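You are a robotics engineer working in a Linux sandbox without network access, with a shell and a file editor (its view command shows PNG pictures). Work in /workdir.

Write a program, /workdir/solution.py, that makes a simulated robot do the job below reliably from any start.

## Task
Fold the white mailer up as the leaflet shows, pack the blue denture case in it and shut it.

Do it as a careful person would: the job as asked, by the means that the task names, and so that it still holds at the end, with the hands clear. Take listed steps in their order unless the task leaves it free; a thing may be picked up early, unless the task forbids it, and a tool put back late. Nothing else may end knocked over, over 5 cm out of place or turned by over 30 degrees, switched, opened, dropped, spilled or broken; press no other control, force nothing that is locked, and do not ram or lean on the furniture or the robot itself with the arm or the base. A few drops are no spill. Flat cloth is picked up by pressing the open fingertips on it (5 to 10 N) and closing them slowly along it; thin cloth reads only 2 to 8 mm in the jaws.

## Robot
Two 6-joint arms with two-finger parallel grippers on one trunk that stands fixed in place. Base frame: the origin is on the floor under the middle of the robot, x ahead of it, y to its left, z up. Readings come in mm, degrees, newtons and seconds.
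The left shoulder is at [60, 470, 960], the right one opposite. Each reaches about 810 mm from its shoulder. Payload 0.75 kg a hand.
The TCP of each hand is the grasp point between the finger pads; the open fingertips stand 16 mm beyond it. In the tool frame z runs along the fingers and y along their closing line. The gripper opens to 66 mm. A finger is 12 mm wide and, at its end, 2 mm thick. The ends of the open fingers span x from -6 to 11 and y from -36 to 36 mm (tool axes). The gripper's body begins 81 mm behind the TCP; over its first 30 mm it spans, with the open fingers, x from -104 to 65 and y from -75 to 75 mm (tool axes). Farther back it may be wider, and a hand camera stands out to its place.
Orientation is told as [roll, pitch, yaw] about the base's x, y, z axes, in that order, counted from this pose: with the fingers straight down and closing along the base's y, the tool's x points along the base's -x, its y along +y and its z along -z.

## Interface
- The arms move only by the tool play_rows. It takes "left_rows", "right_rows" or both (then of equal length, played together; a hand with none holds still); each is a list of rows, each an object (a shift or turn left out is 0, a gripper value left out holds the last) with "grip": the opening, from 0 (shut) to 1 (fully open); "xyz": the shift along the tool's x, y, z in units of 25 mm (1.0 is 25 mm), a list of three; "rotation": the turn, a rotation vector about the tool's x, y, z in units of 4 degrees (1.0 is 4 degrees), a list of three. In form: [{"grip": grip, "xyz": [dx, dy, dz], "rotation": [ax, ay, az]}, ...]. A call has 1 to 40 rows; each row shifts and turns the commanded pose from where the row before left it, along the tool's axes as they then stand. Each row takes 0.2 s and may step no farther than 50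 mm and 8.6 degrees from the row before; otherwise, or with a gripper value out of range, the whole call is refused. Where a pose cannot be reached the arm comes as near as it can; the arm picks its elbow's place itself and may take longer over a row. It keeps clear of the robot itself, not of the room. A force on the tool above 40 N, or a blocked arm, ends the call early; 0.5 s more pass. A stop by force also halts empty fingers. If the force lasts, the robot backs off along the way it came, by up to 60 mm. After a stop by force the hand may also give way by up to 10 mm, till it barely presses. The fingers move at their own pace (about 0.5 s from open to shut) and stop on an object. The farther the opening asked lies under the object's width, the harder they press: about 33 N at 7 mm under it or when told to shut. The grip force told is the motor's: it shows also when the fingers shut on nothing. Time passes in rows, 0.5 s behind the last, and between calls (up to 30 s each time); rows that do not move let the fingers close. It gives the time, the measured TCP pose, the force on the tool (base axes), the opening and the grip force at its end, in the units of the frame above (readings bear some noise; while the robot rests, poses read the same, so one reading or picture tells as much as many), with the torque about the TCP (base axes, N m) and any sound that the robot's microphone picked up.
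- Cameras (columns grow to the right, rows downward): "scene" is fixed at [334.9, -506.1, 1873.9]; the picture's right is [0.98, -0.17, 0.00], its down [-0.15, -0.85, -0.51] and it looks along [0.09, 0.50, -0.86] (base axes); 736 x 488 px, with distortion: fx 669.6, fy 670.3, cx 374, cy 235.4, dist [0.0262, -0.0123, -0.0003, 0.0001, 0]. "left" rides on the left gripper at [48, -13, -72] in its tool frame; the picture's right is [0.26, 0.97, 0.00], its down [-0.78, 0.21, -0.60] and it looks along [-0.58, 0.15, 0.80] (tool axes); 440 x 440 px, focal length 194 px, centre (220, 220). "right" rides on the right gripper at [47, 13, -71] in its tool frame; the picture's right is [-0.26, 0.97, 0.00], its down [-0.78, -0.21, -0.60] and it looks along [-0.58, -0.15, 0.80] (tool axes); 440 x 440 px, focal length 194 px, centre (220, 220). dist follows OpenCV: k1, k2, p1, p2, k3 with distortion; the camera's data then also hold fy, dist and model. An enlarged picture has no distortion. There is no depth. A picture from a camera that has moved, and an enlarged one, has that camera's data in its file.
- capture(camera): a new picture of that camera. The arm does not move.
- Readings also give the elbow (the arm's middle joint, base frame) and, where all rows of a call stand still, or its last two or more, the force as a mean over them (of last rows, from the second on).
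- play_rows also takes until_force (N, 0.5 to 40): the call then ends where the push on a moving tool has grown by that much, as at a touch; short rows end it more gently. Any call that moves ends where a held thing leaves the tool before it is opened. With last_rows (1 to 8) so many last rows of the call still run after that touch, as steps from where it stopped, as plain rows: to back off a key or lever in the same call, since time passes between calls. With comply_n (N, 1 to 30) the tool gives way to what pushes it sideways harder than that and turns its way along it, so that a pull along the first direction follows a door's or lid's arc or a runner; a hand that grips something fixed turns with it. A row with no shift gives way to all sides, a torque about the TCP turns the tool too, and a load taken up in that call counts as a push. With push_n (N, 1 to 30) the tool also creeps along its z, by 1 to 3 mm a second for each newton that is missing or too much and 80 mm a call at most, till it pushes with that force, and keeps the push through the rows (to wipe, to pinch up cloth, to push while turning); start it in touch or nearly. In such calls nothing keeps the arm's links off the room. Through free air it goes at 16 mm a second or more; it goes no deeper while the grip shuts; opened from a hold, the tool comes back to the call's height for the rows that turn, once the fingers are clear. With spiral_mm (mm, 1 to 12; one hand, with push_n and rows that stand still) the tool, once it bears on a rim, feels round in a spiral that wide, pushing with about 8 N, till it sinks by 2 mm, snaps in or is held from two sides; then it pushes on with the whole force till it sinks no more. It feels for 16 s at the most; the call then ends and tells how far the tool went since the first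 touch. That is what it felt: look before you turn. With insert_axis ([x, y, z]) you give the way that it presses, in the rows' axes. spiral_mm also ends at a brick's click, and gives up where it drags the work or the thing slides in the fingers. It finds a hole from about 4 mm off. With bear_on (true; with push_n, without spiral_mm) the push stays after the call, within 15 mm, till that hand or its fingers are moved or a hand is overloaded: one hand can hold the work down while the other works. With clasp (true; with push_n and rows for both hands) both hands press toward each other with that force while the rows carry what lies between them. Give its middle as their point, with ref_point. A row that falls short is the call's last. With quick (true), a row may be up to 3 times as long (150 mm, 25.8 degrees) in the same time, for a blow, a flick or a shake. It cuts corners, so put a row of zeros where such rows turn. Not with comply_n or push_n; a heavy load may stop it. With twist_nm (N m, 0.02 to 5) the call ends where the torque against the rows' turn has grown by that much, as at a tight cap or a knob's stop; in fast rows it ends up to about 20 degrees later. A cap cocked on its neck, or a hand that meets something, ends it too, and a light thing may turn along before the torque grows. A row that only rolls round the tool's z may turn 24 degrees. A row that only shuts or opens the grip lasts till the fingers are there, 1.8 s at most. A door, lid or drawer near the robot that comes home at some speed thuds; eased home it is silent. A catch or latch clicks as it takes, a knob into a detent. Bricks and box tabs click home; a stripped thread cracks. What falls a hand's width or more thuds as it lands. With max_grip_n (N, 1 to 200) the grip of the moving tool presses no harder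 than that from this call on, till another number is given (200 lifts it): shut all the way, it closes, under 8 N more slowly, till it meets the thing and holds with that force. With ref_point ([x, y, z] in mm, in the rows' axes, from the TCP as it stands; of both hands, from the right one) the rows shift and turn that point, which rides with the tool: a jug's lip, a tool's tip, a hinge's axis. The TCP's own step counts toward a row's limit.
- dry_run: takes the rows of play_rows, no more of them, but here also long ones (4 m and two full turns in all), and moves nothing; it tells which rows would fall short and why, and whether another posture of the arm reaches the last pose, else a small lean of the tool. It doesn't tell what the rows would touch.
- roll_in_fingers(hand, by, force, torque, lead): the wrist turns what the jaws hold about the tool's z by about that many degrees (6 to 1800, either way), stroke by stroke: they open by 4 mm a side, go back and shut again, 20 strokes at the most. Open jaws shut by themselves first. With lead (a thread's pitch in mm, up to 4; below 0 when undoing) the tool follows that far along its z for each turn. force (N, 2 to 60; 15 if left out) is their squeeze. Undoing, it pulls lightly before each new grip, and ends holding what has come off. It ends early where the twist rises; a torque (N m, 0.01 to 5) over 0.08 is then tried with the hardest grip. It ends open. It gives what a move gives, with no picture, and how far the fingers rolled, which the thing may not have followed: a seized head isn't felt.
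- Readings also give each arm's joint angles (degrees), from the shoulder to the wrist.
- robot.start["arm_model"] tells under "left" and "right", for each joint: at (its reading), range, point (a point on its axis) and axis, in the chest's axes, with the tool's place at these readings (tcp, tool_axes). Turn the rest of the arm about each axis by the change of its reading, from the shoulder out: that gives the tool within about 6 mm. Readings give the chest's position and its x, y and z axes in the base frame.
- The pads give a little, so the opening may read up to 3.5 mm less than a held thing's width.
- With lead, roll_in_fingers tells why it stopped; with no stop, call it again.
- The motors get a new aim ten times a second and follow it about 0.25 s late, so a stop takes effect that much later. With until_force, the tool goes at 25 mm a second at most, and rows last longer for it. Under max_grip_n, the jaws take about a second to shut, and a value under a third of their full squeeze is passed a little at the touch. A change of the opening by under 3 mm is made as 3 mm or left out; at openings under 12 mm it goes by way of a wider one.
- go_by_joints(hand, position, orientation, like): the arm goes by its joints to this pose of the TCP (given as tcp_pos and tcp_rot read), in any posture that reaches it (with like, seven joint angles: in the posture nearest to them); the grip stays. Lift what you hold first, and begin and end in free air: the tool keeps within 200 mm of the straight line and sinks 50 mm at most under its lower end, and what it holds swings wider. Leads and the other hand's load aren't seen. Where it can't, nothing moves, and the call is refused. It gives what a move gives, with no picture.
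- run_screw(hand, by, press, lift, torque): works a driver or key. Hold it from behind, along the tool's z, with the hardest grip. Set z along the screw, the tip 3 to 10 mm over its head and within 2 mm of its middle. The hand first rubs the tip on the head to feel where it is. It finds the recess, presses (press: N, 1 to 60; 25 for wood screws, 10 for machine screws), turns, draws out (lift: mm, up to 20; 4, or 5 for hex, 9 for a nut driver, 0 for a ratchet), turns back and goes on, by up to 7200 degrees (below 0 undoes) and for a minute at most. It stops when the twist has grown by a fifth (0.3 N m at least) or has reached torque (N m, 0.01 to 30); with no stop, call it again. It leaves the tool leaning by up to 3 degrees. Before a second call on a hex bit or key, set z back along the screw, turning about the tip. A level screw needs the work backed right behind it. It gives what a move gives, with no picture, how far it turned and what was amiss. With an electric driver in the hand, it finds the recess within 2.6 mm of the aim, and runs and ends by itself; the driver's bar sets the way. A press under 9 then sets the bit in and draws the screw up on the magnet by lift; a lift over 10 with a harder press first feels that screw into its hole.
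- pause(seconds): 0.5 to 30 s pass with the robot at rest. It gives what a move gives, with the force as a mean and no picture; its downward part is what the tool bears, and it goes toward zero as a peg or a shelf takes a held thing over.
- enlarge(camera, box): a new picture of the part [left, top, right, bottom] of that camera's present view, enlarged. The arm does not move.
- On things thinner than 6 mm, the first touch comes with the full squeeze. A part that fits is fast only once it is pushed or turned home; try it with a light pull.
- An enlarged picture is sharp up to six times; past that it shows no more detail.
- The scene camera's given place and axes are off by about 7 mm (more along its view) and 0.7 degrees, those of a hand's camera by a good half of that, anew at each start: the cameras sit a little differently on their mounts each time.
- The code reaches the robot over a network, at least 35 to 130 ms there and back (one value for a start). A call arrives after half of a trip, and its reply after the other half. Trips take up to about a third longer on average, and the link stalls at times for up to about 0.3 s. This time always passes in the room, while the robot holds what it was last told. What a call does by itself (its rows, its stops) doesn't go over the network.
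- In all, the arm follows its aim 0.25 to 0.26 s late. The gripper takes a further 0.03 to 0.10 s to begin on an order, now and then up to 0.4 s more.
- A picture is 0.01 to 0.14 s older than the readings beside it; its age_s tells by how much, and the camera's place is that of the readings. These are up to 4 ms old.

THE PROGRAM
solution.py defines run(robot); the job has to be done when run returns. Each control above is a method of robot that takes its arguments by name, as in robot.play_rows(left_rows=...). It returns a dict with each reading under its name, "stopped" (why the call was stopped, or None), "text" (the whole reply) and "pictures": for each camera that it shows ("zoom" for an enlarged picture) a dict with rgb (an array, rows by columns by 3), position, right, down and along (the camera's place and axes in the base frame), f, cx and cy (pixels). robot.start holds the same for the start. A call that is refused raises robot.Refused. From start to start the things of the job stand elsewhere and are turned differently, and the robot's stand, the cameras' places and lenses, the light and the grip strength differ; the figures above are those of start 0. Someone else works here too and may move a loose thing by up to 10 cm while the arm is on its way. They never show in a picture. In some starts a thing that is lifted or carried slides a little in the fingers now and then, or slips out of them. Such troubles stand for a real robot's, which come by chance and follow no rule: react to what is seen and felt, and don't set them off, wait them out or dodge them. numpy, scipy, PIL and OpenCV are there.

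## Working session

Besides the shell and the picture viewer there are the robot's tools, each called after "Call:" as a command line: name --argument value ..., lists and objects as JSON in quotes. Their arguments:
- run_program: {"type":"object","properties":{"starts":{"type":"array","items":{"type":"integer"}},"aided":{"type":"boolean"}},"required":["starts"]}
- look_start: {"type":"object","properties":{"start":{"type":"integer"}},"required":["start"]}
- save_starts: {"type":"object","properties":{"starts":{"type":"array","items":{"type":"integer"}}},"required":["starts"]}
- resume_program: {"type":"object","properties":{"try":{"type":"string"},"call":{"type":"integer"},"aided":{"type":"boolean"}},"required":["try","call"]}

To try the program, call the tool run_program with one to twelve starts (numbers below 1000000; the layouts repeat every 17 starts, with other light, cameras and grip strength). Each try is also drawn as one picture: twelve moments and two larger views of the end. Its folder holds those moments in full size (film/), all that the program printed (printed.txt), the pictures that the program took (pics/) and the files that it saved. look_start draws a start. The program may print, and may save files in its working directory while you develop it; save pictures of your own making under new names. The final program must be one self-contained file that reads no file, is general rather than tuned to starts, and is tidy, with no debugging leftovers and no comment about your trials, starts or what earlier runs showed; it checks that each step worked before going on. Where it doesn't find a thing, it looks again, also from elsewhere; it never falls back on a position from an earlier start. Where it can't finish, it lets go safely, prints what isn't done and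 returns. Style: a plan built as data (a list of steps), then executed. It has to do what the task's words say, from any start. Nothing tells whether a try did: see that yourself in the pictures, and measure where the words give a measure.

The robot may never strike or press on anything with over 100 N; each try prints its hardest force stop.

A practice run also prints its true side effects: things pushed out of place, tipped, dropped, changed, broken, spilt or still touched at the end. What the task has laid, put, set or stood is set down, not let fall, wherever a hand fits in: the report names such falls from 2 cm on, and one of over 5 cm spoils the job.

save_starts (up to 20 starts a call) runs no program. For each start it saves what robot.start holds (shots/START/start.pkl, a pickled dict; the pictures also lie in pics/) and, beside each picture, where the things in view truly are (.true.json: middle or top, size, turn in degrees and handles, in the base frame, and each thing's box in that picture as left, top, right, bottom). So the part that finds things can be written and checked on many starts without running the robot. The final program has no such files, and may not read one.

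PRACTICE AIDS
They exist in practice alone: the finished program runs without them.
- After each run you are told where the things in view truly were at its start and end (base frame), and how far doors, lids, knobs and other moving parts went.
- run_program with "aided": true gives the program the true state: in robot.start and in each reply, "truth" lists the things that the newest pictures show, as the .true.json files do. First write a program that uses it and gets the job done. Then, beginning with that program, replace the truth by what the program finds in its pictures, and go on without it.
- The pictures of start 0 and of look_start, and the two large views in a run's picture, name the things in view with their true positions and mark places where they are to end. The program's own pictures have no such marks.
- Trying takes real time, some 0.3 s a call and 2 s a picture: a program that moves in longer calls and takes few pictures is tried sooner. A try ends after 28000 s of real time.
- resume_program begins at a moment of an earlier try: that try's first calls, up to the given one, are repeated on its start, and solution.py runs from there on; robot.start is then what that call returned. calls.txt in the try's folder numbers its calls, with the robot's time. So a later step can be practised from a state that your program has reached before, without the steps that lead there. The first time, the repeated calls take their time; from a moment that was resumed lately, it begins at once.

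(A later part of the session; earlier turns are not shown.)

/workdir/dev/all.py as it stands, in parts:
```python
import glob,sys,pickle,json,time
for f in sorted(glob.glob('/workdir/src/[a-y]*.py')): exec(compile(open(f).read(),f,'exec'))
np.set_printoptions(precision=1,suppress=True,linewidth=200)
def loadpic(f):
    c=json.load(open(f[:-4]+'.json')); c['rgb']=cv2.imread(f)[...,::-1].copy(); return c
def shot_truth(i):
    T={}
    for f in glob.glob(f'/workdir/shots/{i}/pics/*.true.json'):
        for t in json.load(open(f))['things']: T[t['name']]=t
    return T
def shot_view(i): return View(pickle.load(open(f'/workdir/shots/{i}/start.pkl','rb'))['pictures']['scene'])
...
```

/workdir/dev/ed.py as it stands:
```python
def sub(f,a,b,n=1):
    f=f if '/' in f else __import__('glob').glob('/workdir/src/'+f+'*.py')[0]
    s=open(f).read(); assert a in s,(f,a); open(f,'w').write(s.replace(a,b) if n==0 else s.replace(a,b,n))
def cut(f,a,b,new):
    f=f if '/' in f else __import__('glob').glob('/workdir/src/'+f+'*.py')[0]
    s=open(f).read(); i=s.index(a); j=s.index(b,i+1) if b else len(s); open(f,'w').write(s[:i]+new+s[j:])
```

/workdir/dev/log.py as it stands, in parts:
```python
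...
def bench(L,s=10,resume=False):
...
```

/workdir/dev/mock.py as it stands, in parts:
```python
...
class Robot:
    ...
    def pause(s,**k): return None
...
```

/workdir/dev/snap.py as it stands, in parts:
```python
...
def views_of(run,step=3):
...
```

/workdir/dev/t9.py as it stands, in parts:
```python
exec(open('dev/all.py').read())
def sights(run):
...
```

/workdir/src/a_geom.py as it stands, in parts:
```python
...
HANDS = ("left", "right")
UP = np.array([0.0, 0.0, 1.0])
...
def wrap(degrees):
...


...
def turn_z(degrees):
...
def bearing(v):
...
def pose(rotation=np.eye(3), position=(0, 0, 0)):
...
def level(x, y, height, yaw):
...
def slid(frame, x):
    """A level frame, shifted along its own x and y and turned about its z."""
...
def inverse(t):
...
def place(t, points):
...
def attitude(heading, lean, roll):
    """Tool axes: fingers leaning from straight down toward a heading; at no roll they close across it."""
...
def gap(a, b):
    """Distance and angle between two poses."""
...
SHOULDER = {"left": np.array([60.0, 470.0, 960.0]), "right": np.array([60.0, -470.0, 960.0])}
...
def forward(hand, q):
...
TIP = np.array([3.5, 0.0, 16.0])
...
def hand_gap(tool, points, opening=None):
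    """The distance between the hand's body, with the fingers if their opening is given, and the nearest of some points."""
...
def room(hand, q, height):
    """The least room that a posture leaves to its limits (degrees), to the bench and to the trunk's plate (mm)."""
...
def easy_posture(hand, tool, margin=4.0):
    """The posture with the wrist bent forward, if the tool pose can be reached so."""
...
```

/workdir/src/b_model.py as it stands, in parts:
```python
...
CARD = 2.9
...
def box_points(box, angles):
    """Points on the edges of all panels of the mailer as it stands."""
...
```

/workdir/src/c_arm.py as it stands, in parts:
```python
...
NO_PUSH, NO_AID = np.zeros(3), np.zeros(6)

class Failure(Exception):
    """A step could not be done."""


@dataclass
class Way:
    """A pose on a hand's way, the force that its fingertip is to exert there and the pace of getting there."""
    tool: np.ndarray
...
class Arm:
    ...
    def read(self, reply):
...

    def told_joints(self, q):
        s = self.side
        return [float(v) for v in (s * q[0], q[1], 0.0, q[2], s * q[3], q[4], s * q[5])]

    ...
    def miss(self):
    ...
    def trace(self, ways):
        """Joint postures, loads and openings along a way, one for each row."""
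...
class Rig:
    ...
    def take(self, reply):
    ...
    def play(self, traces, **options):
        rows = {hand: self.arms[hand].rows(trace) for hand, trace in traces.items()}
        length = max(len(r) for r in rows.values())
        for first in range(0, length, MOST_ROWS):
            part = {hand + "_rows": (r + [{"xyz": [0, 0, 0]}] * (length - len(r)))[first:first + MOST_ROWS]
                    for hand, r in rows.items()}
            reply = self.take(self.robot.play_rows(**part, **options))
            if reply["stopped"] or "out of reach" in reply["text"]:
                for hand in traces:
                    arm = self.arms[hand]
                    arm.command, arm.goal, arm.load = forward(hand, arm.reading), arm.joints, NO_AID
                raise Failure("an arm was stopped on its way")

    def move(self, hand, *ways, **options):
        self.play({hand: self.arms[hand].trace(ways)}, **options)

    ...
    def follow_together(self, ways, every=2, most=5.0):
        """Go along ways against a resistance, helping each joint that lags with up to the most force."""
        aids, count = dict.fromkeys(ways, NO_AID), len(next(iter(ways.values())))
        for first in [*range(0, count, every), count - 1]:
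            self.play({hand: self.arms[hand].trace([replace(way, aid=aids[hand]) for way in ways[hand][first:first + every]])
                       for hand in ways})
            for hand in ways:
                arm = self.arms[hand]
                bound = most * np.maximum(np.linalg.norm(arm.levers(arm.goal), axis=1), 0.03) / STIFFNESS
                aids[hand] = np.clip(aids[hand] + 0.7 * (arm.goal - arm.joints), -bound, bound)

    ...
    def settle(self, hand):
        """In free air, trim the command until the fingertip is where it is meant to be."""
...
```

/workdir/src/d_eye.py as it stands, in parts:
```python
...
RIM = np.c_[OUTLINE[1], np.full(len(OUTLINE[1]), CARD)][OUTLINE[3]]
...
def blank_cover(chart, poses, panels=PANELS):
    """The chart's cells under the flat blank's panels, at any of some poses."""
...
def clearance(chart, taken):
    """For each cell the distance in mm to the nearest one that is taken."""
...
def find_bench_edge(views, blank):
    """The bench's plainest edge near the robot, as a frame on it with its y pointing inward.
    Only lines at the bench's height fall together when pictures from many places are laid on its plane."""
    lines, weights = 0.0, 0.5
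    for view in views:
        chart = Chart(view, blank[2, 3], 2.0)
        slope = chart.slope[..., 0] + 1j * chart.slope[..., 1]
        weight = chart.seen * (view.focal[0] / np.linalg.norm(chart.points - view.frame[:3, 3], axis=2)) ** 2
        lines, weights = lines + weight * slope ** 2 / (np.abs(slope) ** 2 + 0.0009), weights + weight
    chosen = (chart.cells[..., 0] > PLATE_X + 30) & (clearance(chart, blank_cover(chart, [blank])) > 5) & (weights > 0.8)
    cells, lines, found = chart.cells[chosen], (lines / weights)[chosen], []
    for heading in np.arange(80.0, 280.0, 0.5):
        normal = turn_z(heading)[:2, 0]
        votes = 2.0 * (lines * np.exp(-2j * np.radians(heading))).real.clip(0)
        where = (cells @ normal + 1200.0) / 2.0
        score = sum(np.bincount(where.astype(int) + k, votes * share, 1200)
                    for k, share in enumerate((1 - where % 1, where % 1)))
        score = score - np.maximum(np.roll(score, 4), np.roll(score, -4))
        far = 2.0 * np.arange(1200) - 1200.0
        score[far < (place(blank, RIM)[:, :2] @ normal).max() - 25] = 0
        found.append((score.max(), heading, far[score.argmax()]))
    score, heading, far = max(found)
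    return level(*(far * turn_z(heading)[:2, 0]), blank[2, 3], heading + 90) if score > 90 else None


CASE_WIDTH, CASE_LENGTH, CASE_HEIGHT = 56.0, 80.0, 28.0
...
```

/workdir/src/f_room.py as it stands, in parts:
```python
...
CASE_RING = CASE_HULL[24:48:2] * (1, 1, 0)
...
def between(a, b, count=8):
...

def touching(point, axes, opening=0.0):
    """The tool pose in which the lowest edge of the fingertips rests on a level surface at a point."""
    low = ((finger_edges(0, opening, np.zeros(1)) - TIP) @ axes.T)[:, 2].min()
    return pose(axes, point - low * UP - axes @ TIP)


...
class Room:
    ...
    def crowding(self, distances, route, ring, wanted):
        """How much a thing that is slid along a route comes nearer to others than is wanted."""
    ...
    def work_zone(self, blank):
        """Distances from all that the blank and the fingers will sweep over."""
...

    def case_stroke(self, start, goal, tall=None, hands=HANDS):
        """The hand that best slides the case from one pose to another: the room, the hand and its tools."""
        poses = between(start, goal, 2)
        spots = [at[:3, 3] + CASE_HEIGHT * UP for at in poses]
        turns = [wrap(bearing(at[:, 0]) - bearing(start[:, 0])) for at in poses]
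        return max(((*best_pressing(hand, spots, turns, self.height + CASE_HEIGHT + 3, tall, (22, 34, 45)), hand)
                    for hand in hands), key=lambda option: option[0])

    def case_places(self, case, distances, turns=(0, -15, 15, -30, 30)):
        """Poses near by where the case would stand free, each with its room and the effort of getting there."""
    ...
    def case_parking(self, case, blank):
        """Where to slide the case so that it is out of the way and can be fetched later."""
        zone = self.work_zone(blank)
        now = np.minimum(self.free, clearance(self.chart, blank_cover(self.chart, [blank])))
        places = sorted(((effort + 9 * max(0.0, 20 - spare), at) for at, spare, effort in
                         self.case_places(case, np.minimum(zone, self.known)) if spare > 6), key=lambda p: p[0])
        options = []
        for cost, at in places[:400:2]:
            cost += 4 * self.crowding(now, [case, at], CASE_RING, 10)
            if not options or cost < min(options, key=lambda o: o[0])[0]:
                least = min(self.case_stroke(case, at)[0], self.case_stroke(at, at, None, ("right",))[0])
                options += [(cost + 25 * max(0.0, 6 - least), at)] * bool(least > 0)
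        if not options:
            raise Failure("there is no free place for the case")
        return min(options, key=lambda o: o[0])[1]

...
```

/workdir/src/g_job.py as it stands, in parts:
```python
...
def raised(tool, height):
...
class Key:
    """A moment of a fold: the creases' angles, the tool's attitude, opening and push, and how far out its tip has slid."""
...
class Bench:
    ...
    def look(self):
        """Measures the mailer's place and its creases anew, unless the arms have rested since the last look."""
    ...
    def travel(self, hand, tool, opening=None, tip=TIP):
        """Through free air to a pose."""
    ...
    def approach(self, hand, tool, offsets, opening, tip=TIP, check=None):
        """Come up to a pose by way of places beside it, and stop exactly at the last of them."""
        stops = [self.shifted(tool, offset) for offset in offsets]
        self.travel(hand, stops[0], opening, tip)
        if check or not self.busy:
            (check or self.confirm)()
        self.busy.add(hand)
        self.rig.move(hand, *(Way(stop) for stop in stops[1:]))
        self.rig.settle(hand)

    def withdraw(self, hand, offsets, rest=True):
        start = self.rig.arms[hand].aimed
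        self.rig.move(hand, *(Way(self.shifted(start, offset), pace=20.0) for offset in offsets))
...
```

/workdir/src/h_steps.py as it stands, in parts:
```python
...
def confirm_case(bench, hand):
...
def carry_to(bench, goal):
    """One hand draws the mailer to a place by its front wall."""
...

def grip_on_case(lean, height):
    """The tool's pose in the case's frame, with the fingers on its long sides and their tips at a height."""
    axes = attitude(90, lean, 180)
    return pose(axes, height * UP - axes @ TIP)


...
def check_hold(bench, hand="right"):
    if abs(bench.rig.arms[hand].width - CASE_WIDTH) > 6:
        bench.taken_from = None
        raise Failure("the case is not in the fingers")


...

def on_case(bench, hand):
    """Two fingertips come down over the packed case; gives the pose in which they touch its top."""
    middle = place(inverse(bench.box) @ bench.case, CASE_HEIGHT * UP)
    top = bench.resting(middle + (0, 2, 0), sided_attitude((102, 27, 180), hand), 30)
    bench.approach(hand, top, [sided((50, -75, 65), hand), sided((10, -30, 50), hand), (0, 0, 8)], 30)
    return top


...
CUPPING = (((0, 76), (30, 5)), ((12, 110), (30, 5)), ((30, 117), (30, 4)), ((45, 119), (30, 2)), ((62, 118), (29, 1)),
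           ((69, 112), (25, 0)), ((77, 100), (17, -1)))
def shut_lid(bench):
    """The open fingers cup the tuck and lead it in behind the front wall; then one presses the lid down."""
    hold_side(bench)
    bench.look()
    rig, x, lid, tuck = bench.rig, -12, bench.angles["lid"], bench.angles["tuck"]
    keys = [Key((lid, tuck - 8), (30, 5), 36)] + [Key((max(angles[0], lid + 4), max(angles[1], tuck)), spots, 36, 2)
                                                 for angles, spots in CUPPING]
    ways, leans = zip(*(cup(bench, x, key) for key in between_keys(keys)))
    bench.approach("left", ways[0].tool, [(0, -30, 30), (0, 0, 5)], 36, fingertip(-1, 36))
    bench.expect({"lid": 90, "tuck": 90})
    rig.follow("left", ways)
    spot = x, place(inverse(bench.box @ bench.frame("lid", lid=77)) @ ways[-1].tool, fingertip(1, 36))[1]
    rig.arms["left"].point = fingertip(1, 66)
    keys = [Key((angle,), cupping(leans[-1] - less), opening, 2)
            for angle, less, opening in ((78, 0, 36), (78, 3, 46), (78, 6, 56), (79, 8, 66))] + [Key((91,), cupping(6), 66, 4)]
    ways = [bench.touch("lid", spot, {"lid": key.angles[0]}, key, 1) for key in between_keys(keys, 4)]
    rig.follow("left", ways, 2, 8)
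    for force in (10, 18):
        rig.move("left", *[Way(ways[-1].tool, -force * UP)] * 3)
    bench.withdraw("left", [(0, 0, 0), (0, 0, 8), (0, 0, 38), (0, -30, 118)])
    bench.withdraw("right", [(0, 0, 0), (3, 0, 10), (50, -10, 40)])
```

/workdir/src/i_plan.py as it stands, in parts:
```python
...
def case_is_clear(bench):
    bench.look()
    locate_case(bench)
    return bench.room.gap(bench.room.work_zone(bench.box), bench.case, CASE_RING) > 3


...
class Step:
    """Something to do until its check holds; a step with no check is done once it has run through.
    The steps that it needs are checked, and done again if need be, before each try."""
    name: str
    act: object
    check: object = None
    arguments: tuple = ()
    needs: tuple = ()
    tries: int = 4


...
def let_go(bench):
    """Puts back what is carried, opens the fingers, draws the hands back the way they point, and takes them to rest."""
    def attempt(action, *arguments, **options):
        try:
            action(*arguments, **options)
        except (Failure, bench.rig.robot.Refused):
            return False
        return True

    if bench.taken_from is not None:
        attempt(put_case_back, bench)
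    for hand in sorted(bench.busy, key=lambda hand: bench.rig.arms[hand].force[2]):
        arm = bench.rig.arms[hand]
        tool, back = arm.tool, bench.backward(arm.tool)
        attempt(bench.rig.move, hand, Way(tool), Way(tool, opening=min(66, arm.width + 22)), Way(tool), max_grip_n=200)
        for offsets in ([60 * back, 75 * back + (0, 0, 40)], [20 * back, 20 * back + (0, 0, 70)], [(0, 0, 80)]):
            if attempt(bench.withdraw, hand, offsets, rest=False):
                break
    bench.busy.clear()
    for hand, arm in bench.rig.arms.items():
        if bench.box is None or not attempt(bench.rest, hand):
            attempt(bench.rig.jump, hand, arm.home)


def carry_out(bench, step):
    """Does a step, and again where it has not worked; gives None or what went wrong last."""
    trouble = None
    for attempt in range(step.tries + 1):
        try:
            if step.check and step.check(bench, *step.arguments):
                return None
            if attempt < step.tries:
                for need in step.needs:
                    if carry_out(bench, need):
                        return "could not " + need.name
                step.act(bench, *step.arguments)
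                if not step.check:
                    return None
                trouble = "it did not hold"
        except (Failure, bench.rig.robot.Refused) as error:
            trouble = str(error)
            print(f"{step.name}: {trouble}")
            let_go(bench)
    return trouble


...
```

```bash
cd /workdir; python3 - <<'P'
exec(open('dev/ed.py').read())
# --- stops
sub('c_','''class Failure(Exception):
    """A step could not be done."""
''','''class Failure(Exception):
    """A step could not be done."""


class Slip(Failure):
    """Something has left the fingers."""
''')
cut('c_','''            if reply["stopped"] or "out of reach" in reply["text"]:''','''    def move(self, hand''','''            if reply["stopped"] or "out of reach" in reply["text"]:
                for hand in HANDS if reply["stopped"] else traces:
                    self.arms[hand].restart(hand in traces)
                if "held thing left" in reply["text"]:
                    raise Slip("a thing has slipped from the fingers")
                raise Failure("an arm was stopped on its way")

''')
sub('c_','''    def told_joints(self, q):''','''    def restart(self, moving):
        """After a stop the command is the measured pose; an arm that was moving goes on from there."""
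        self.command = forward(self.hand, self.reading)
        if moving:
            self.goal, self.load, self.trim = self.joints, NO_AID, np.zeros(6)

    def told_joints(self, q):''')
sub('c_','''            self.play({hand: self.arms[hand].trace([replace(way, aid=aids[hand]) for way in ways[hand][first:first + every]])
                       for hand in ways})
''','''            part = {hand: [replace(way, aid=aids[hand]) for way in ways[hand][first:first + every]] for hand in ways}
            try:
                self.play({hand: self.arms[hand].trace(part[hand]) for hand in ways})
            except Slip:
                if any(self.arms[hand].opening == 0 for hand in ways):
                    raise
                self.play({hand: arm.trace(part[hand][-1:]) if hand in ways else [(arm.goal, arm.load, None)]
                           for hand, arm in self.arms.items()})
''')
sub('c_','''        """Go along ways against a resistance, helping each joint that lags with up to the most force."""''','''        """Go along ways against a resistance, helping each joint that lags with up to the most force.
        What only lay between open fingers may leave them on the way."""''')
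sub('g_','''        self.rig.move(hand, *(Way(stop) for stop in stops[1:]))
        self.rig.settle(hand)
''','''        self.rig.move(hand, *(Way(stop) for stop in stops[1:]))
        if np.linalg.norm(self.rig.arms[hand].miss()) > 14:
            raise Failure(f"something is in the {hand} hand's way")
        self.rig.settle(hand)
''')
sub('i_','''        if bench.box is None or not attempt(bench.rest, hand):
            attempt(bench.rig.jump, hand, arm.home)
''','''        if bench.box is not None:
            attempt(bench.rest, hand)
        attempt(bench.rig.jump, hand, arm.home)
''')
sub('i_','''    if bench.taken_from is not None:
        attempt(put_case_back, bench)
''','''    if bench.taken_from is not None and holds_case(bench, "right"):
        attempt(put_case_back, bench)
    bench.taken_from = None
''')
sub('i_','for need in step.needs:','for need in 2 * step.needs:')
sub('i_','''    The steps that it needs are checked, and done again if need be, before each try."""''','''    The steps that it needs are checked before each try, and done again if need be; twice over, as one may undo another."""''')
sub('i_','''    return bench.room.gap(bench.room.work_zone(bench.box), bench.case, CASE_RING) > 3
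''','''    return bench.room.gap(bench.room.work_zone(bench.box), bench.case, CASE_RING) > 3 and in_reach(bench.case, -12)
''')
sub('f_','''def touching(point''','''def in_reach(case, margin=0.0):
    """Whether the right hand can get at the case to slide it."""
    return np.linalg.norm((case[:3, 3] - SHOULDER["right"])[:2]) < 700 - margin


def touching(point''')
sub('f_','if spare > 6), key','if spare > 6 and in_reach(at)), key')
sub('f_','''                least = min(self.case_stroke(case, at)[0], self.case_stroke(at, at, None, ("right",))[0])
''','''                least = self.case_stroke(case, at)[0]
''')
sub('f_','''    def case_stroke(self, start, goal, tall=None, hands=HANDS):
        """The hand that best slides the case from one pose to another: the room, the hand and its tools."""''','''    def case_stroke(self, start, goal, tall=None):
        """How best to slide the case from one pose to another: the room, the tools and the hand."""''')
sub('f_','for hand in hands), key','for hand in HANDS), key')
# --- packing
cut('h_','def grip_on_case(lean','def on_case(bench','''def grip_on_case(lean, height, roll=180):
    """The tool's pose in the case's frame, with the fingers on its long sides and their tips at a height."""
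    axes = attitude(90, lean, roll)
    return pose(axes, height * UP - axes @ TIP)


CASE_GRIP = grip_on_case(25, 13)
CASE_MIDDLE = np.array([0.0, 3.5])
INTO_BOX = ((105, -17, 69), (0, -17, 66), (0, -2, 33), (0, 3, CARD))


def can_carry(bench, cases, grip, tall):
    """Whether the right hand can take the case through some poses in one smooth move, clear of the mailer."""
    poses = [at for a, b in zip(cases, cases[1:]) for at in between(a, b, 4)]
    postures = [easy_posture("right", at @ grip) for at in poses]
    if any(q is None for q in postures) or np.abs(np.diff(postures, axis=0)).max() > 60:
        return False
    return all(room("right", q, bench.room.height + 20) > 2 and hand_gap(at @ grip, tall) > 10
               and (np.abs(place(inverse(at), tall) - (0, 0, 14)) > (34, 45, 20)).any(1).all() for q, at in zip(postures, poses))


def way_to_box(bench, case, tall):
    """Poses by which the case is carried round the lid to the box's right wall; None if it cannot be taken as it lies."""
    x, y, height = INTO_BOX[0]
    corner = bench.box @ level(np.clip(place(inverse(bench.box), case[:3, 3])[0] - 10, x, 170), 5, height, 0)
    for flip in (0, 180):
        start = slid(case, (0, 0, flip))
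        cases = [start, raised(start, height), corner, bench.box @ level(x, y, height, 0)]
        if can_carry(bench, cases, CASE_GRIP, tall):
            return cases
    return None


def lifting_grip(bench, case, goal, tall):
    """A grip by which the case can be lifted over to another pose on the bench; None if there is none."""
    grips = (level(0, 0, 0, flip) @ grip_on_case(lean, 13, roll) for lean in (20, 8, 35) for roll in (0, 180) for flip in (0, 180))
    return next((grip for grip in grips if can_carry(bench, [raised(case, 80), case, goal, raised(goal, 80)], grip, tall)), None)


def packing_places(bench):
    """The nearest poses on the bench from which the case can surely be packed."""
    room_, case, tall = bench.room, bench.case, box_points(bench.box, bench.angles)
    free = np.minimum(room_.free, clearance(room_.chart, blank_cover(room_.chart, [bench.box], ["floor", "back"])))
    turned = slid(case, (0, 0, wrap(2 * (bearing(bench.box[:, 0]) - bearing(case[:, 0]))) / 2))
    places = sorted(((effort + 6 * room_.crowding(free, [case, at], CASE_RING, 10), at)
                     for at, spare, effort in room_.case_places(turned, free, (0,)) if spare > 16 and in_reach(at, 110)),
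                    key=lambda option: option[0])
    errors = ((0, 0, 0), (6, 6, 6), (-6, -6, -6), (6, -6, 6), (-6, 6, -6))
    return list(islice((at for _, at in places if all(way_to_box(bench, slid(at, error), tall) for error in errors)), 40))[::3]


def fetch_case(bench):
    """Lifts or slides the case to where it can be packed from; if need be, the mailer first makes way for the hand."""
    case, goals = bench.case, packing_places(bench)
    for shift in (0, 50, 100, 150):
        aside = slid(bench.box, (-shift, 0, 0))
        tall = box_points(aside, bench.angles)
        lifts = ((lift_case, goal, lifting_grip(bench, case, goal, tall)) for goal in goals)
        moved = (pose(case[:3, :3], goal[:3, 3]) for goal in goals if gap(case, goal)[0] > 25)
        slides = ((slide_case, goal, tall if bench.room.case_stroke(case, goal, tall)[0] > 2 else None) for goal in moved)
        for action, goal, means in (option for options in (lifts, slides) for option in options if option[2] is not None):
            if shift:
                carry_to(bench, aside)
                bench.look()
            return action(bench, goal, means)
    raise Failure("the case cannot be brought within reach")


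def holds_case(bench, hand):
    arm = bench.rig.arms[hand]
    return arm.opening == 0 and abs(arm.width - CASE_WIDTH) < 6 and not arm.emptied


def check_hold(bench, hand="right"):
    if not holds_case(bench, hand):
        raise Failure("the case is not in the fingers")


def take_case(bench, grip):
    """The right hand looks at the case from above and grips it; gives the tool's pose."""
    bench.travel("right", raised(bench.case @ grip, 80), 66)
    confirm_case(bench, "right")
    rig, pick = bench.rig, bench.case @ grip
    bench.busy.add("right")
    rig.move("right", Way(raised(pick, 30)))
    rig.settle("right")
    rig.move("right", Way(pick, pace=10.0))
    rig.move("right", Way(pick, opening=0), *[Way(pick)] * 5, max_grip_n=15)
    check_hold(bench)
    bench.taken_from = pick
    return pick


def set_case_down(bench, tool):
    check_hold(bench)
    bench.rig.settle("right")
    bench.rig.move("right", Way(raised(tool, 1), pace=8.0), Way(tool))
    if bench.rig.arms["right"].miss()[2] < -8 and tool is not bench.taken_from:
        raise Failure("the case has come down on something")
    bench.taken_from = None
    bench.rig.move("right", Way(tool, opening=66), Way(tool), Way(tool), max_grip_n=200)


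def put_case_back(bench):
    tool, pick = bench.rig.arms["right"].aimed, bench.taken_from
    bench.rig.move("right", Way(raised(tool, max(0.0, pick[2, 3] + 70 - tool[2, 3]))), Way(raised(pick, 70)), Way(raised(pick, 25)))
    set_case_down(bench, pick)


def lift_case(bench, goal, grip):
    pick = take_case(bench, grip)
    bench.rig.move("right", Way(raised(pick, 24), pace=12.0), Way(raised(goal @ grip, 24)))
    set_case_down(bench, goal @ grip)
    bench.withdraw("right", [(0, 0, 80)])


def pack_case(bench):
    cases = way_to_box(bench, bench.case, box_points(bench.box, bench.angles))
    if cases is None:
        return fetch_case(bench)
    pick = take_case(bench, inverse(bench.case) @ cases[0] @ CASE_GRIP)
    bench.rig.move("right", Way(raised(pick, INTO_BOX[0][2]), pace=15.0), Way(cases[2] @ CASE_GRIP))
    bench.look()
    *above, put = (bench.box @ level(*spot, 0) @ CASE_GRIP for spot in INTO_BOX)
    bench.rig.settle("right")
    bench.rig.move("right", *(Way(tool) for tool in above))
    set_case_down(bench, put)
    bench.withdraw("right", [(0, -12, 45), (0, -60, 70)])


''')
sub('h_','return arm.opening == 0 and abs(arm.width - CASE_WIDTH) < 6 and not arm.emptied','return arm.opening == 0 and abs(arm.width - CASE_WIDTH) < 4')
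sub('c_','''                if "held thing left" in reply["text"]:
''','''                if "held thing left" in reply["text"]:
                    self.take(self.robot.pause(seconds=1.0))
''')
sub('h_','''    keys = [Key((lid, tuck - 8), (30, 5), 36)] + [Key((max(angles[0], lid + 4), max(angles[1], tuck)), spots, 36, 2)
                                                 for angles, spots in CUPPING]
''','''    stages = [(angles, spots) for angles, spots in CUPPING if angles[0] > lid + 4] or CUPPING[-1:]
    keys = [Key((lid, tuck - 8), stages[0][1], 36)] + [Key(angles, spots, 36, 2) for angles, spots in stages]
''')
# --- edge
sub('d_','''    """The bench's plainest edge near the robot, as a frame on it with its y pointing inward.
''','''    """The edge of the bench at which the hands can best work, as a frame on it with its y pointing inward.
''')
sub('d_','score[far < (place(blank, RIM)[:, :2] @ normal).max() - 25] = 0','score[far < blank[:2, 3] @ normal + 30] = 0')
cut('d_','    score, heading, far = max(found)','\n\nCASE_WIDTH','''    print([(lo,round(max(f for f in found if lo<=f[1]<lo+30)[0])) for lo in range(80,280,30)])
    plain = [line for line in found if line[0] > 90]
    if not plain:
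        return None
    _, heading, far = max(plain, key=lambda line: (abs(line[1] - 225) < 25, line[0]))
    return level(*(far * turn_z(heading)[:2, 0]), blank[2, 3], heading + 90)
''')
P
cat > dev/t44.py <<'P'
exec(open('/workdir/dev/t9.py').read().split("if __name__")[0]); exec(open('/workdir/dev/snap.py').read())
for run in ['061_start%d'%i for i in (0,1,2,4,5,6,7)]+['060_start%d'%i for i in (3,8,12,14)]:
    b,V,S=views_of(run); E=find_bench_edge(V+[S],b.box); print(run,round(bearing(E[:,0]),1),round(E[0,3]+E[1,3]))
for i in (15,16):
    v,V,B=sights(f'runs/049_start{i}'); E=find_bench_edge(V+[v],B); print(i,E[:2,3],bearing(E[:,0]))
P
OMP_NUM_THREADS=1 python3 dev/t44.py
```

```text
[(80, 21), (110, 191), (140, 34), (170, 18), (200, 258), (230, 39), (260, 28)]
061_start0 -44.5 266
[(80, 20), (110, 198), (140, 27), (170, 14), (200, 206), (230, 30), (260, 19)]
061_start1 -46.0 266
[(80, 29), (110, 32), (140, 29), (170, 31), (200, 232), (230, 26), (260, 28)]
061_start2 -44.5 260
[(80, 19), (110, 82), (140, 17), (170, 17), (200, 164), (230, 26), (260, 26)]
061_start4 -45.0 334
[(80, 16), (110, 45), (140, 16), (170, 27), (200, 316), (230, 26), (260, 28)]
061_start5 -44.5 345
[(80, 18), (110, 69), (140, 38), (170, 22), (200, 264), (230, 33), (260, 24)]
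061_start6 -45.5 339
[(80, 19), (110, 197), (140, 28), (170, 22), (200, 322), (230, 41), (260, 20)]
061_start7 -45.0 266
[(80, 18), (110, 113), (140, 33), (170, 31), (200, 378), (230, 41), (260, 28)]
060_start3 -46.0 342
[(80, 47), (110, 18), (140, 15), (170, 16), (200, 258), (230, 36), (260, 42)]
060_start8 -45.0 342
[(80, 24), (110, 44), (140, 32), (170, 28), (200, 323), (230, 34), (260, 25)]
060_start12 -44.0 263
[(80, 26), (110, 80), (140, 19), (170, 126), (200, 349), (230, 31), (260, 36)]
060_start14 -45.5 339
[(80, 306), (110, 18), (140, 21), (170, 20), (200, 16), (230, 41), (260, 17)]
15 [  1.7 200. ] 179.5
[(80, 16), (110, 46), (140, 30), (170, 26), (200, 364), (230, 27), (260, 28)]
16 [132.9 132.9] -45.000000000000014
```

```bash
cd /workdir && wc -l src/*.py && grep -n "print(" src/*.py && cat mk.sh && cat dev/ed.py && cat dev/snap.py && cat dev/har.py
```

```text
   255 src/a_geom.py
   102 src/b_model.py
   247 src/c_arm.py
   255 src/d_eye.py
   208 src/e_ashape.py
   181 src/e_cal.py
   146 src/f_room.py
   215 src/g_job.py
   564 src/h_steps.py
   224 src/i_plan.py
  2397 total
src/d_eye.py:190:    print([(lo,round(max(f for f in found if lo<=f[1]<lo+30)[0])) for lo in range(80,280,30)])
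src/i_plan.py:212:            print(f"{step.name}: {trouble}")
src/i_plan.py:222:            print(f"Stopped ({trouble}). Not done: " + "; ".join(rest.name for rest in PLAN[index:]) + ".")
src/i_plan.py:224:    print("The mailer is folded, packed and shut.")
#!/bin/bash
# mk.sh "python settings" [RUN STEP]
cat src/[a-y]*.py dev/har.py > solution.py
echo "$1" >> solution.py
if [ -n "$2" ]; then python3 - "$2" "$3" <<'P'
import sys,pickle,base64,glob
d=glob.glob('runs/'+sys.argv[1]+'*')[0]; n,b=pickle.load(open(d+'/log.pkl','rb'))['snaps'][int(sys.argv[2])]
open('solution.py','a').write(f"RESUME=({sys.argv[2]},{base64.b64encode(b)!r})\n"); print('resume',d,'call',n,len(b))
P
fi
python3 -m py_compile solution.py && rm -rf __pycache__
def sub(f,a,b,n=1):
    f=f if '/' in f else __import__('glob').glob('/workdir/src/'+f+'*.py')[0]
    s=open(f).read(); assert a in s,(f,a); open(f,'w').write(s.replace(a,b) if n==0 else s.replace(a,b,n))
def cut(f,a,b,new):
    f=f if '/' in f else __import__('glob').glob('/workdir/src/'+f+'*.py')[0]
    s=open(f).read(); i=s.index(a); j=s.index(b,i+1) if b else len(s); open(f,'w').write(s[:i]+new+s[j:])
exec(open('/workdir/dev/all.py').read())
import zlib,base64
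def load(run,step):
    d=glob.glob('/workdir/runs/'+run+'*')[0]; n,blob=pickle.load(open(d+'/log.pkl','rb'))['snaps'][step]
    def rich(o):
        if isinstance(o,tuple) and len(o)==3 and isinstance(o[0],str) and o[0]=='OBJ':
            x=globals()[o[1]].__new__(globals()[o[1]]); x.__dict__.update({k:rich(v) for k,v in o[2].items()}); return x
        if isinstance(o,dict): return {k:rich(v) for k,v in o.items()}
        return o
    S=rich(pickle.loads(zlib.decompress(blob))); b=Bench.__new__(Bench); b.rig=Rig.__new__(Rig); b.rig.arms=S['arms']; b.eyes=S['eyes']; b.eyes.rig=b.rig
    b.room,b.box,b.case,b.angles,b.busy=S['room'],S['box'],S['case'],dict(S['angles']),set(); b.S=S; b.dir=d
    return b
def room_pic(b,extra=(),scale=2):
    R=b.room; ch=R.chart
    f=sorted(glob.glob(b.dir+'/pics/*_scene.png')); f=[x for x in f if int(x.split('/')[-1][:3])<62][-1]; v=View(loadpic(f)); v.frame=b.eyes.scene.frame
    c2=Chart(v,R.height,2.); im=gam(c2.rgb,.6); im[cv2.resize(R.free.astype(np.float32),im.shape[1::-1])<1]=(0,0,255)
    def draw(at,ring,col):
        for p in c2.indices(place(at,ring)): cv2.circle(im,tuple(int(x) for x in p),1,col,-1)
    draw(R.overhang,RIM[::2],(0,255,0)); draw(R.work,box_points(np.eye(4),{'front':89,'back':89})[::2],(255,255,0))
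    for at,ring,col in extra: draw(at,ring,col)
    return im[::-1,::-1][:,30:530].copy()
def views_of(run,step=3):
    b=load(run,step); D=pickle.load(open(b.dir+'/log.pkl','rb')); n=D['snaps'][step][0]; out=[]
    fs=[f for f in sorted(glob.glob(b.dir+'/pics/*.png')) if '/000_' not in f]
    caps=[e for e in D['log'] if e['name'] in('capture','enlarge')]; last=None; k=0; scene=None
    for e in D['log'][:n]:
        if e['name'] in('capture','enlarge'):
            f=fs[k]; k+=1; cam=e['kw']['camera']
            if cam in HANDS:
                a=copy.copy(b.rig.arms[cam]); a.read(last); v=View(loadpic(f)); v.frame=a.tool@b.eyes.mounts[cam]; out.append(v)
            elif e['name']=='capture': scene=View(loadpic(f)); scene.frame=b.eyes.scene.frame
        if 'left_joint angles' in e['reply']: last=e['reply']
    return b,out,scene
import copy


# ================= development harness
import pickle,time,inspect,base64,zlib,traceback,copy
np.set_printoptions(precision=1,suppress=True,linewidth=220)
USE_TRUTH=True; RESUME=None; STOP=None; AFTER=None
def key(n): return n.replace('white mailer ','').replace('wall top','top').replace(' wall','').replace('lid wing','wing').replace(' flap','')
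def short(n): return ''.join(w[0] for w in n.split()) if ' ' in n else n
class Logged:
    def __init__(s,r):
        s._r=r; s.start=r.start; s.Refused=r.Refused; s.log=[]; s.n=0; s.last=r.start; s.truth={}; s.looks=[]; s.shown={}; s.b=None; s.G=None; s.events=[]; s._t(r.start)
    def _t(s,r):
        for t in r.get('truth',[]): s.truth[key(t['name'])]=t
    def state(s):
        d={short(k):round(t['now']) for k,t in s.truth.items() if 'now' in t}
        for k,n in(('white mailer','M'),('blue denture case','C')):
            if k in s.truth: t=s.truth[k]; d[n]=tuple(round(v) for v in(*t['centre'],t['yaw'],t['tilt']))
        return d
    def __getattr__(s,name):
        f=getattr(s._r,name)
        def call(**kw):
            r=f(**kw); s.n+=1; s._t(r)
            if 'left_tcp_pos' in r: s.last=r
            fr=[x for x in inspect.stack(0)[1:] if x.function not in('<lambda>','<genexpr>','play','take','call')]; fr=fr[:[x.function for x in fr].index('carry_out')] if any(x.function=='carry_out' for x in fr) else fr[:2]
            fr=[x for x in fr if x.function not in('act','move','dev_close','dev_track','close_up','follow_together','sweep','dev_cal')]; where='<'.join(x.function for x in fr[:2])
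            s.log.append(dict(n=s.n,name=name,kw=kw,where=where,reply={k:v for k,v in r.items() if k!='pictures'}))
            extra=[l for l in r['text'].split('\n') if l and not l.startswith(('time_s','left_','right_','chest','left joints','right joints','stops so far'))]
            if name in('capture','enlarge') or extra and 'as much as was asked' in extra[0]: extra=''
            d=s.state(); ch=' '.join(f'{k}={v}'.replace(' ','') for k,v in d.items() if s.shown.get(k)!=v); s.shown=d; arms=''
            if s.b is not None and s.b.box is not None and name=='play_rows':
                iB=inverse(s.b.box)
                for h in s.b.busy:
                    a=copy.copy(s.b.rig.arms[h]); a.read(r); arms+=f" {h[0]}:e{iB[:3,:3]@-a.miss()} F{(iB[:3,:3]@a.force).round()} w{a.width:.0f}"
            print(f'[{s.n}] {s.last["time_s"]:.0f}s {name[:4]} {where}{arms} {ch}',*(['>>',extra] if extra else []))
            if extra: s.events.append(f'{s.n}:{extra[0][:50]}')
            return r
        return call
def true_box(L):
    m=L.truth['white mailer']; return level(*m['centre'][:2],740.,m['yaw'])
real_track=getattr(Eyes,'track',None); real_cal=calibrate; real_close=Eyes.close_up
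def dev_close(self,*a):
    v=real_close(self,*a); self.last_view=(self.rig.robot.n,v); return v
Eyes.close_up=dev_close
def dev_track(self,box,angles,creases):
    L=self.rig.robot; t0=time.process_time()
    if real_track: got=real_track(self,box,angles,creases)
    else: got=None; self.close_up(box_points(box,angles))
    n,v=self.last_view; true=None
    if 'white mailer' in L.truth: true=(L.G@true_box(L),{**angles,**{k:t['now'] for k,t in L.truth.items() if k in angles and 'now' in t}})
    L.looks.append(dict(n=n,frame=v.frame,box=box,angles=dict(angles),creases=creases,arms={h:(a.joints,a.width) for h,a in self.rig.arms.items()},true=true,got=got,busy=set(L.b.busy),where=L.log[-1]['where'],tilt=L.truth.get('white mailer',{}).get('tilt'),case=L.truth.get('blue denture case')))
    if got and true:
        D=inverse(true[0])@got[0]; print('    track err',D[:2,3],round(bearing(D[:,0]),1),{short(k):round(got[1][k]-true[1][k]) for k in angles if k in creases or abs(got[1][k]-true[1][k])>10},f'q{got[2]:.2f}',round(time.process_time()-t0,1))
    elif got: print('    track',got[0][:2,3],round(bearing(got[0][:,0]),1),{short(k):round(got[1][k]) for k in creases},f'q{got[2]:.2f}')
    r=true if USE_TRUTH else got
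    return r[0],dict(r[1]),1.
Eyes.track=dev_track
def dev_cal(b,count):
    real_cal(b,count); L=b.rig.robot
    if 'white mailer' in L.truth: L.G=b.box@inverse(true_box(L))
    print('   cal',len(b.eyes.sights),len(b.eyes.lies),b.box[:3,3],round(bearing(b.box[:,0]),1),*[a.offsets for a in b.rig.arms.values()])
for s_ in PLAN:
    if s_.act is real_cal: s_.act=dev_cal
ACTS=[]
def _wrap(step,tag):
    f=step.act
    def act(*a): ACTS.append(tag); print('  -- act',tag,step.name); return f(*a)
    step.act=act
for k_,s_ in enumerate(PLAN): _wrap(s_,k_)
_wrap(AT_EDGE,'E')
def snapshot(b):
    L=b.rig.robot; e=copy.copy(b.eyes); e.rig=None; e.last_view=None; e.__dict__.pop('recent',None)
    def slim(v): v=copy.copy(v); v.rgb=v.grey=None; return v
    e.scene=slim(e.scene); e.lenses={h:slim(v) for h,v in e.lenses.items()}; e.sights=[]; e.scene_views=[]
    R=copy.copy(b.room)
    if R: R.chart=copy.copy(R.chart); R.chart.rgb=R.chart.light=R.chart.slope=None; R.free=R.free.round(); R.known=R.known.round()
    def plain(o):
        if isinstance(o,(View,Chart,Room,Eyes,Arm)): return ('OBJ',type(o).__name__,{k:plain(v) for k,v in vars(o).items()})
        if isinstance(o,dict): return {k:plain(v) for k,v in o.items()}
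        return o
    return zlib.compress(pickle.dumps(plain(dict(eyes=e,room=R,arms=b.rig.arms,box=b.box,case=b.case,angles=b.angles,bent=b.bent,G=getattr(L,'G',None),n=L.n,truth=L.truth))))
def restore(L,blob):
    def rich(o):
        if isinstance(o,tuple) and len(o)==3 and isinstance(o[0],str) and o[0]=='OBJ':
            x=globals()[o[1]].__new__(globals()[o[1]]); x.__dict__.update({k:rich(v) for k,v in o[2].items()}); return x
        if isinstance(o,dict): return {k:rich(v) for k,v in o.items()}
        return o
    S=rich(pickle.loads(zlib.decompress(base64.b64decode(blob)))); b=Bench.__new__(Bench); b.rig=Rig.__new__(Rig); b.rig.robot=L; b.rig.arms=S['arms']; b.eyes=S['eyes']; b.eyes.rig=b.rig
    b.room,b.box,b.case,b.angles,b.busy=S['room'],S['box'],S['case'],dict(S['angles']),set(); b.pressed={h for h in HANDS if is_locked(b.angles,h)}; b.clicks_before={h:-(h in b.pressed) for h in HANDS}; b.taken_from=None; b.rig.clicks=b.rig.calls=0; b.unsure=[]; b.seen_at=b.case_seen_at=None; b.bent=S.get('bent',{k for k,v in b.angles.items() if abs(v)>8}|{'lid'}); L.G=S['G']; L.n=S['n']; L.truth={**S['truth'],**L.truth}; return b
def run(robot):
    L=Logged(robot); snaps={}; done=[]; first=0; t0=time.process_time()
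    try:
        if RESUME: first=RESUME[0]; b=restore(L,RESUME[1])
        else: b=Bench(L)
        L.b=b
        for k,step in list(enumerate(PLAN))[first:STOP]:
            snaps[k]=(L.n,snapshot(b)); n0=L.n; print(f'==== {k} {step.name} at call {L.n}'); ACTS.clear()
            trouble=carry_out(b,step); done.append(f'{k}@{n0}'+('' if ACTS==[k] else '('+','.join(map(str,ACTS))+')'))
            if k==2 and b.room: print('   room',b.room.overhang[:2,3],round(bearing(b.room.overhang[:,0]),1),b.room.work[:2,3])
            if trouble: done.append('FAILED '+step.name+': '+trouble); break
        else:
            snaps[k+1]=(L.n,snapshot(b))
            if AFTER: AFTER(b)
    except Exception: traceback.print_exc(); done.append('CRASH '+traceback.format_exc()[-400:])
    finally:
        pickle.dump(dict(log=L.log,looks=L.looks,snaps=snaps),open('log.pkl','wb'))
        print(' '*2500); print(*done,'| calls',L.n,'t',round(L.last['time_s']),'cpu',round(time.process_time()-t0),'|',*[e for e in L.events if 'click' not in e][-6:])
```

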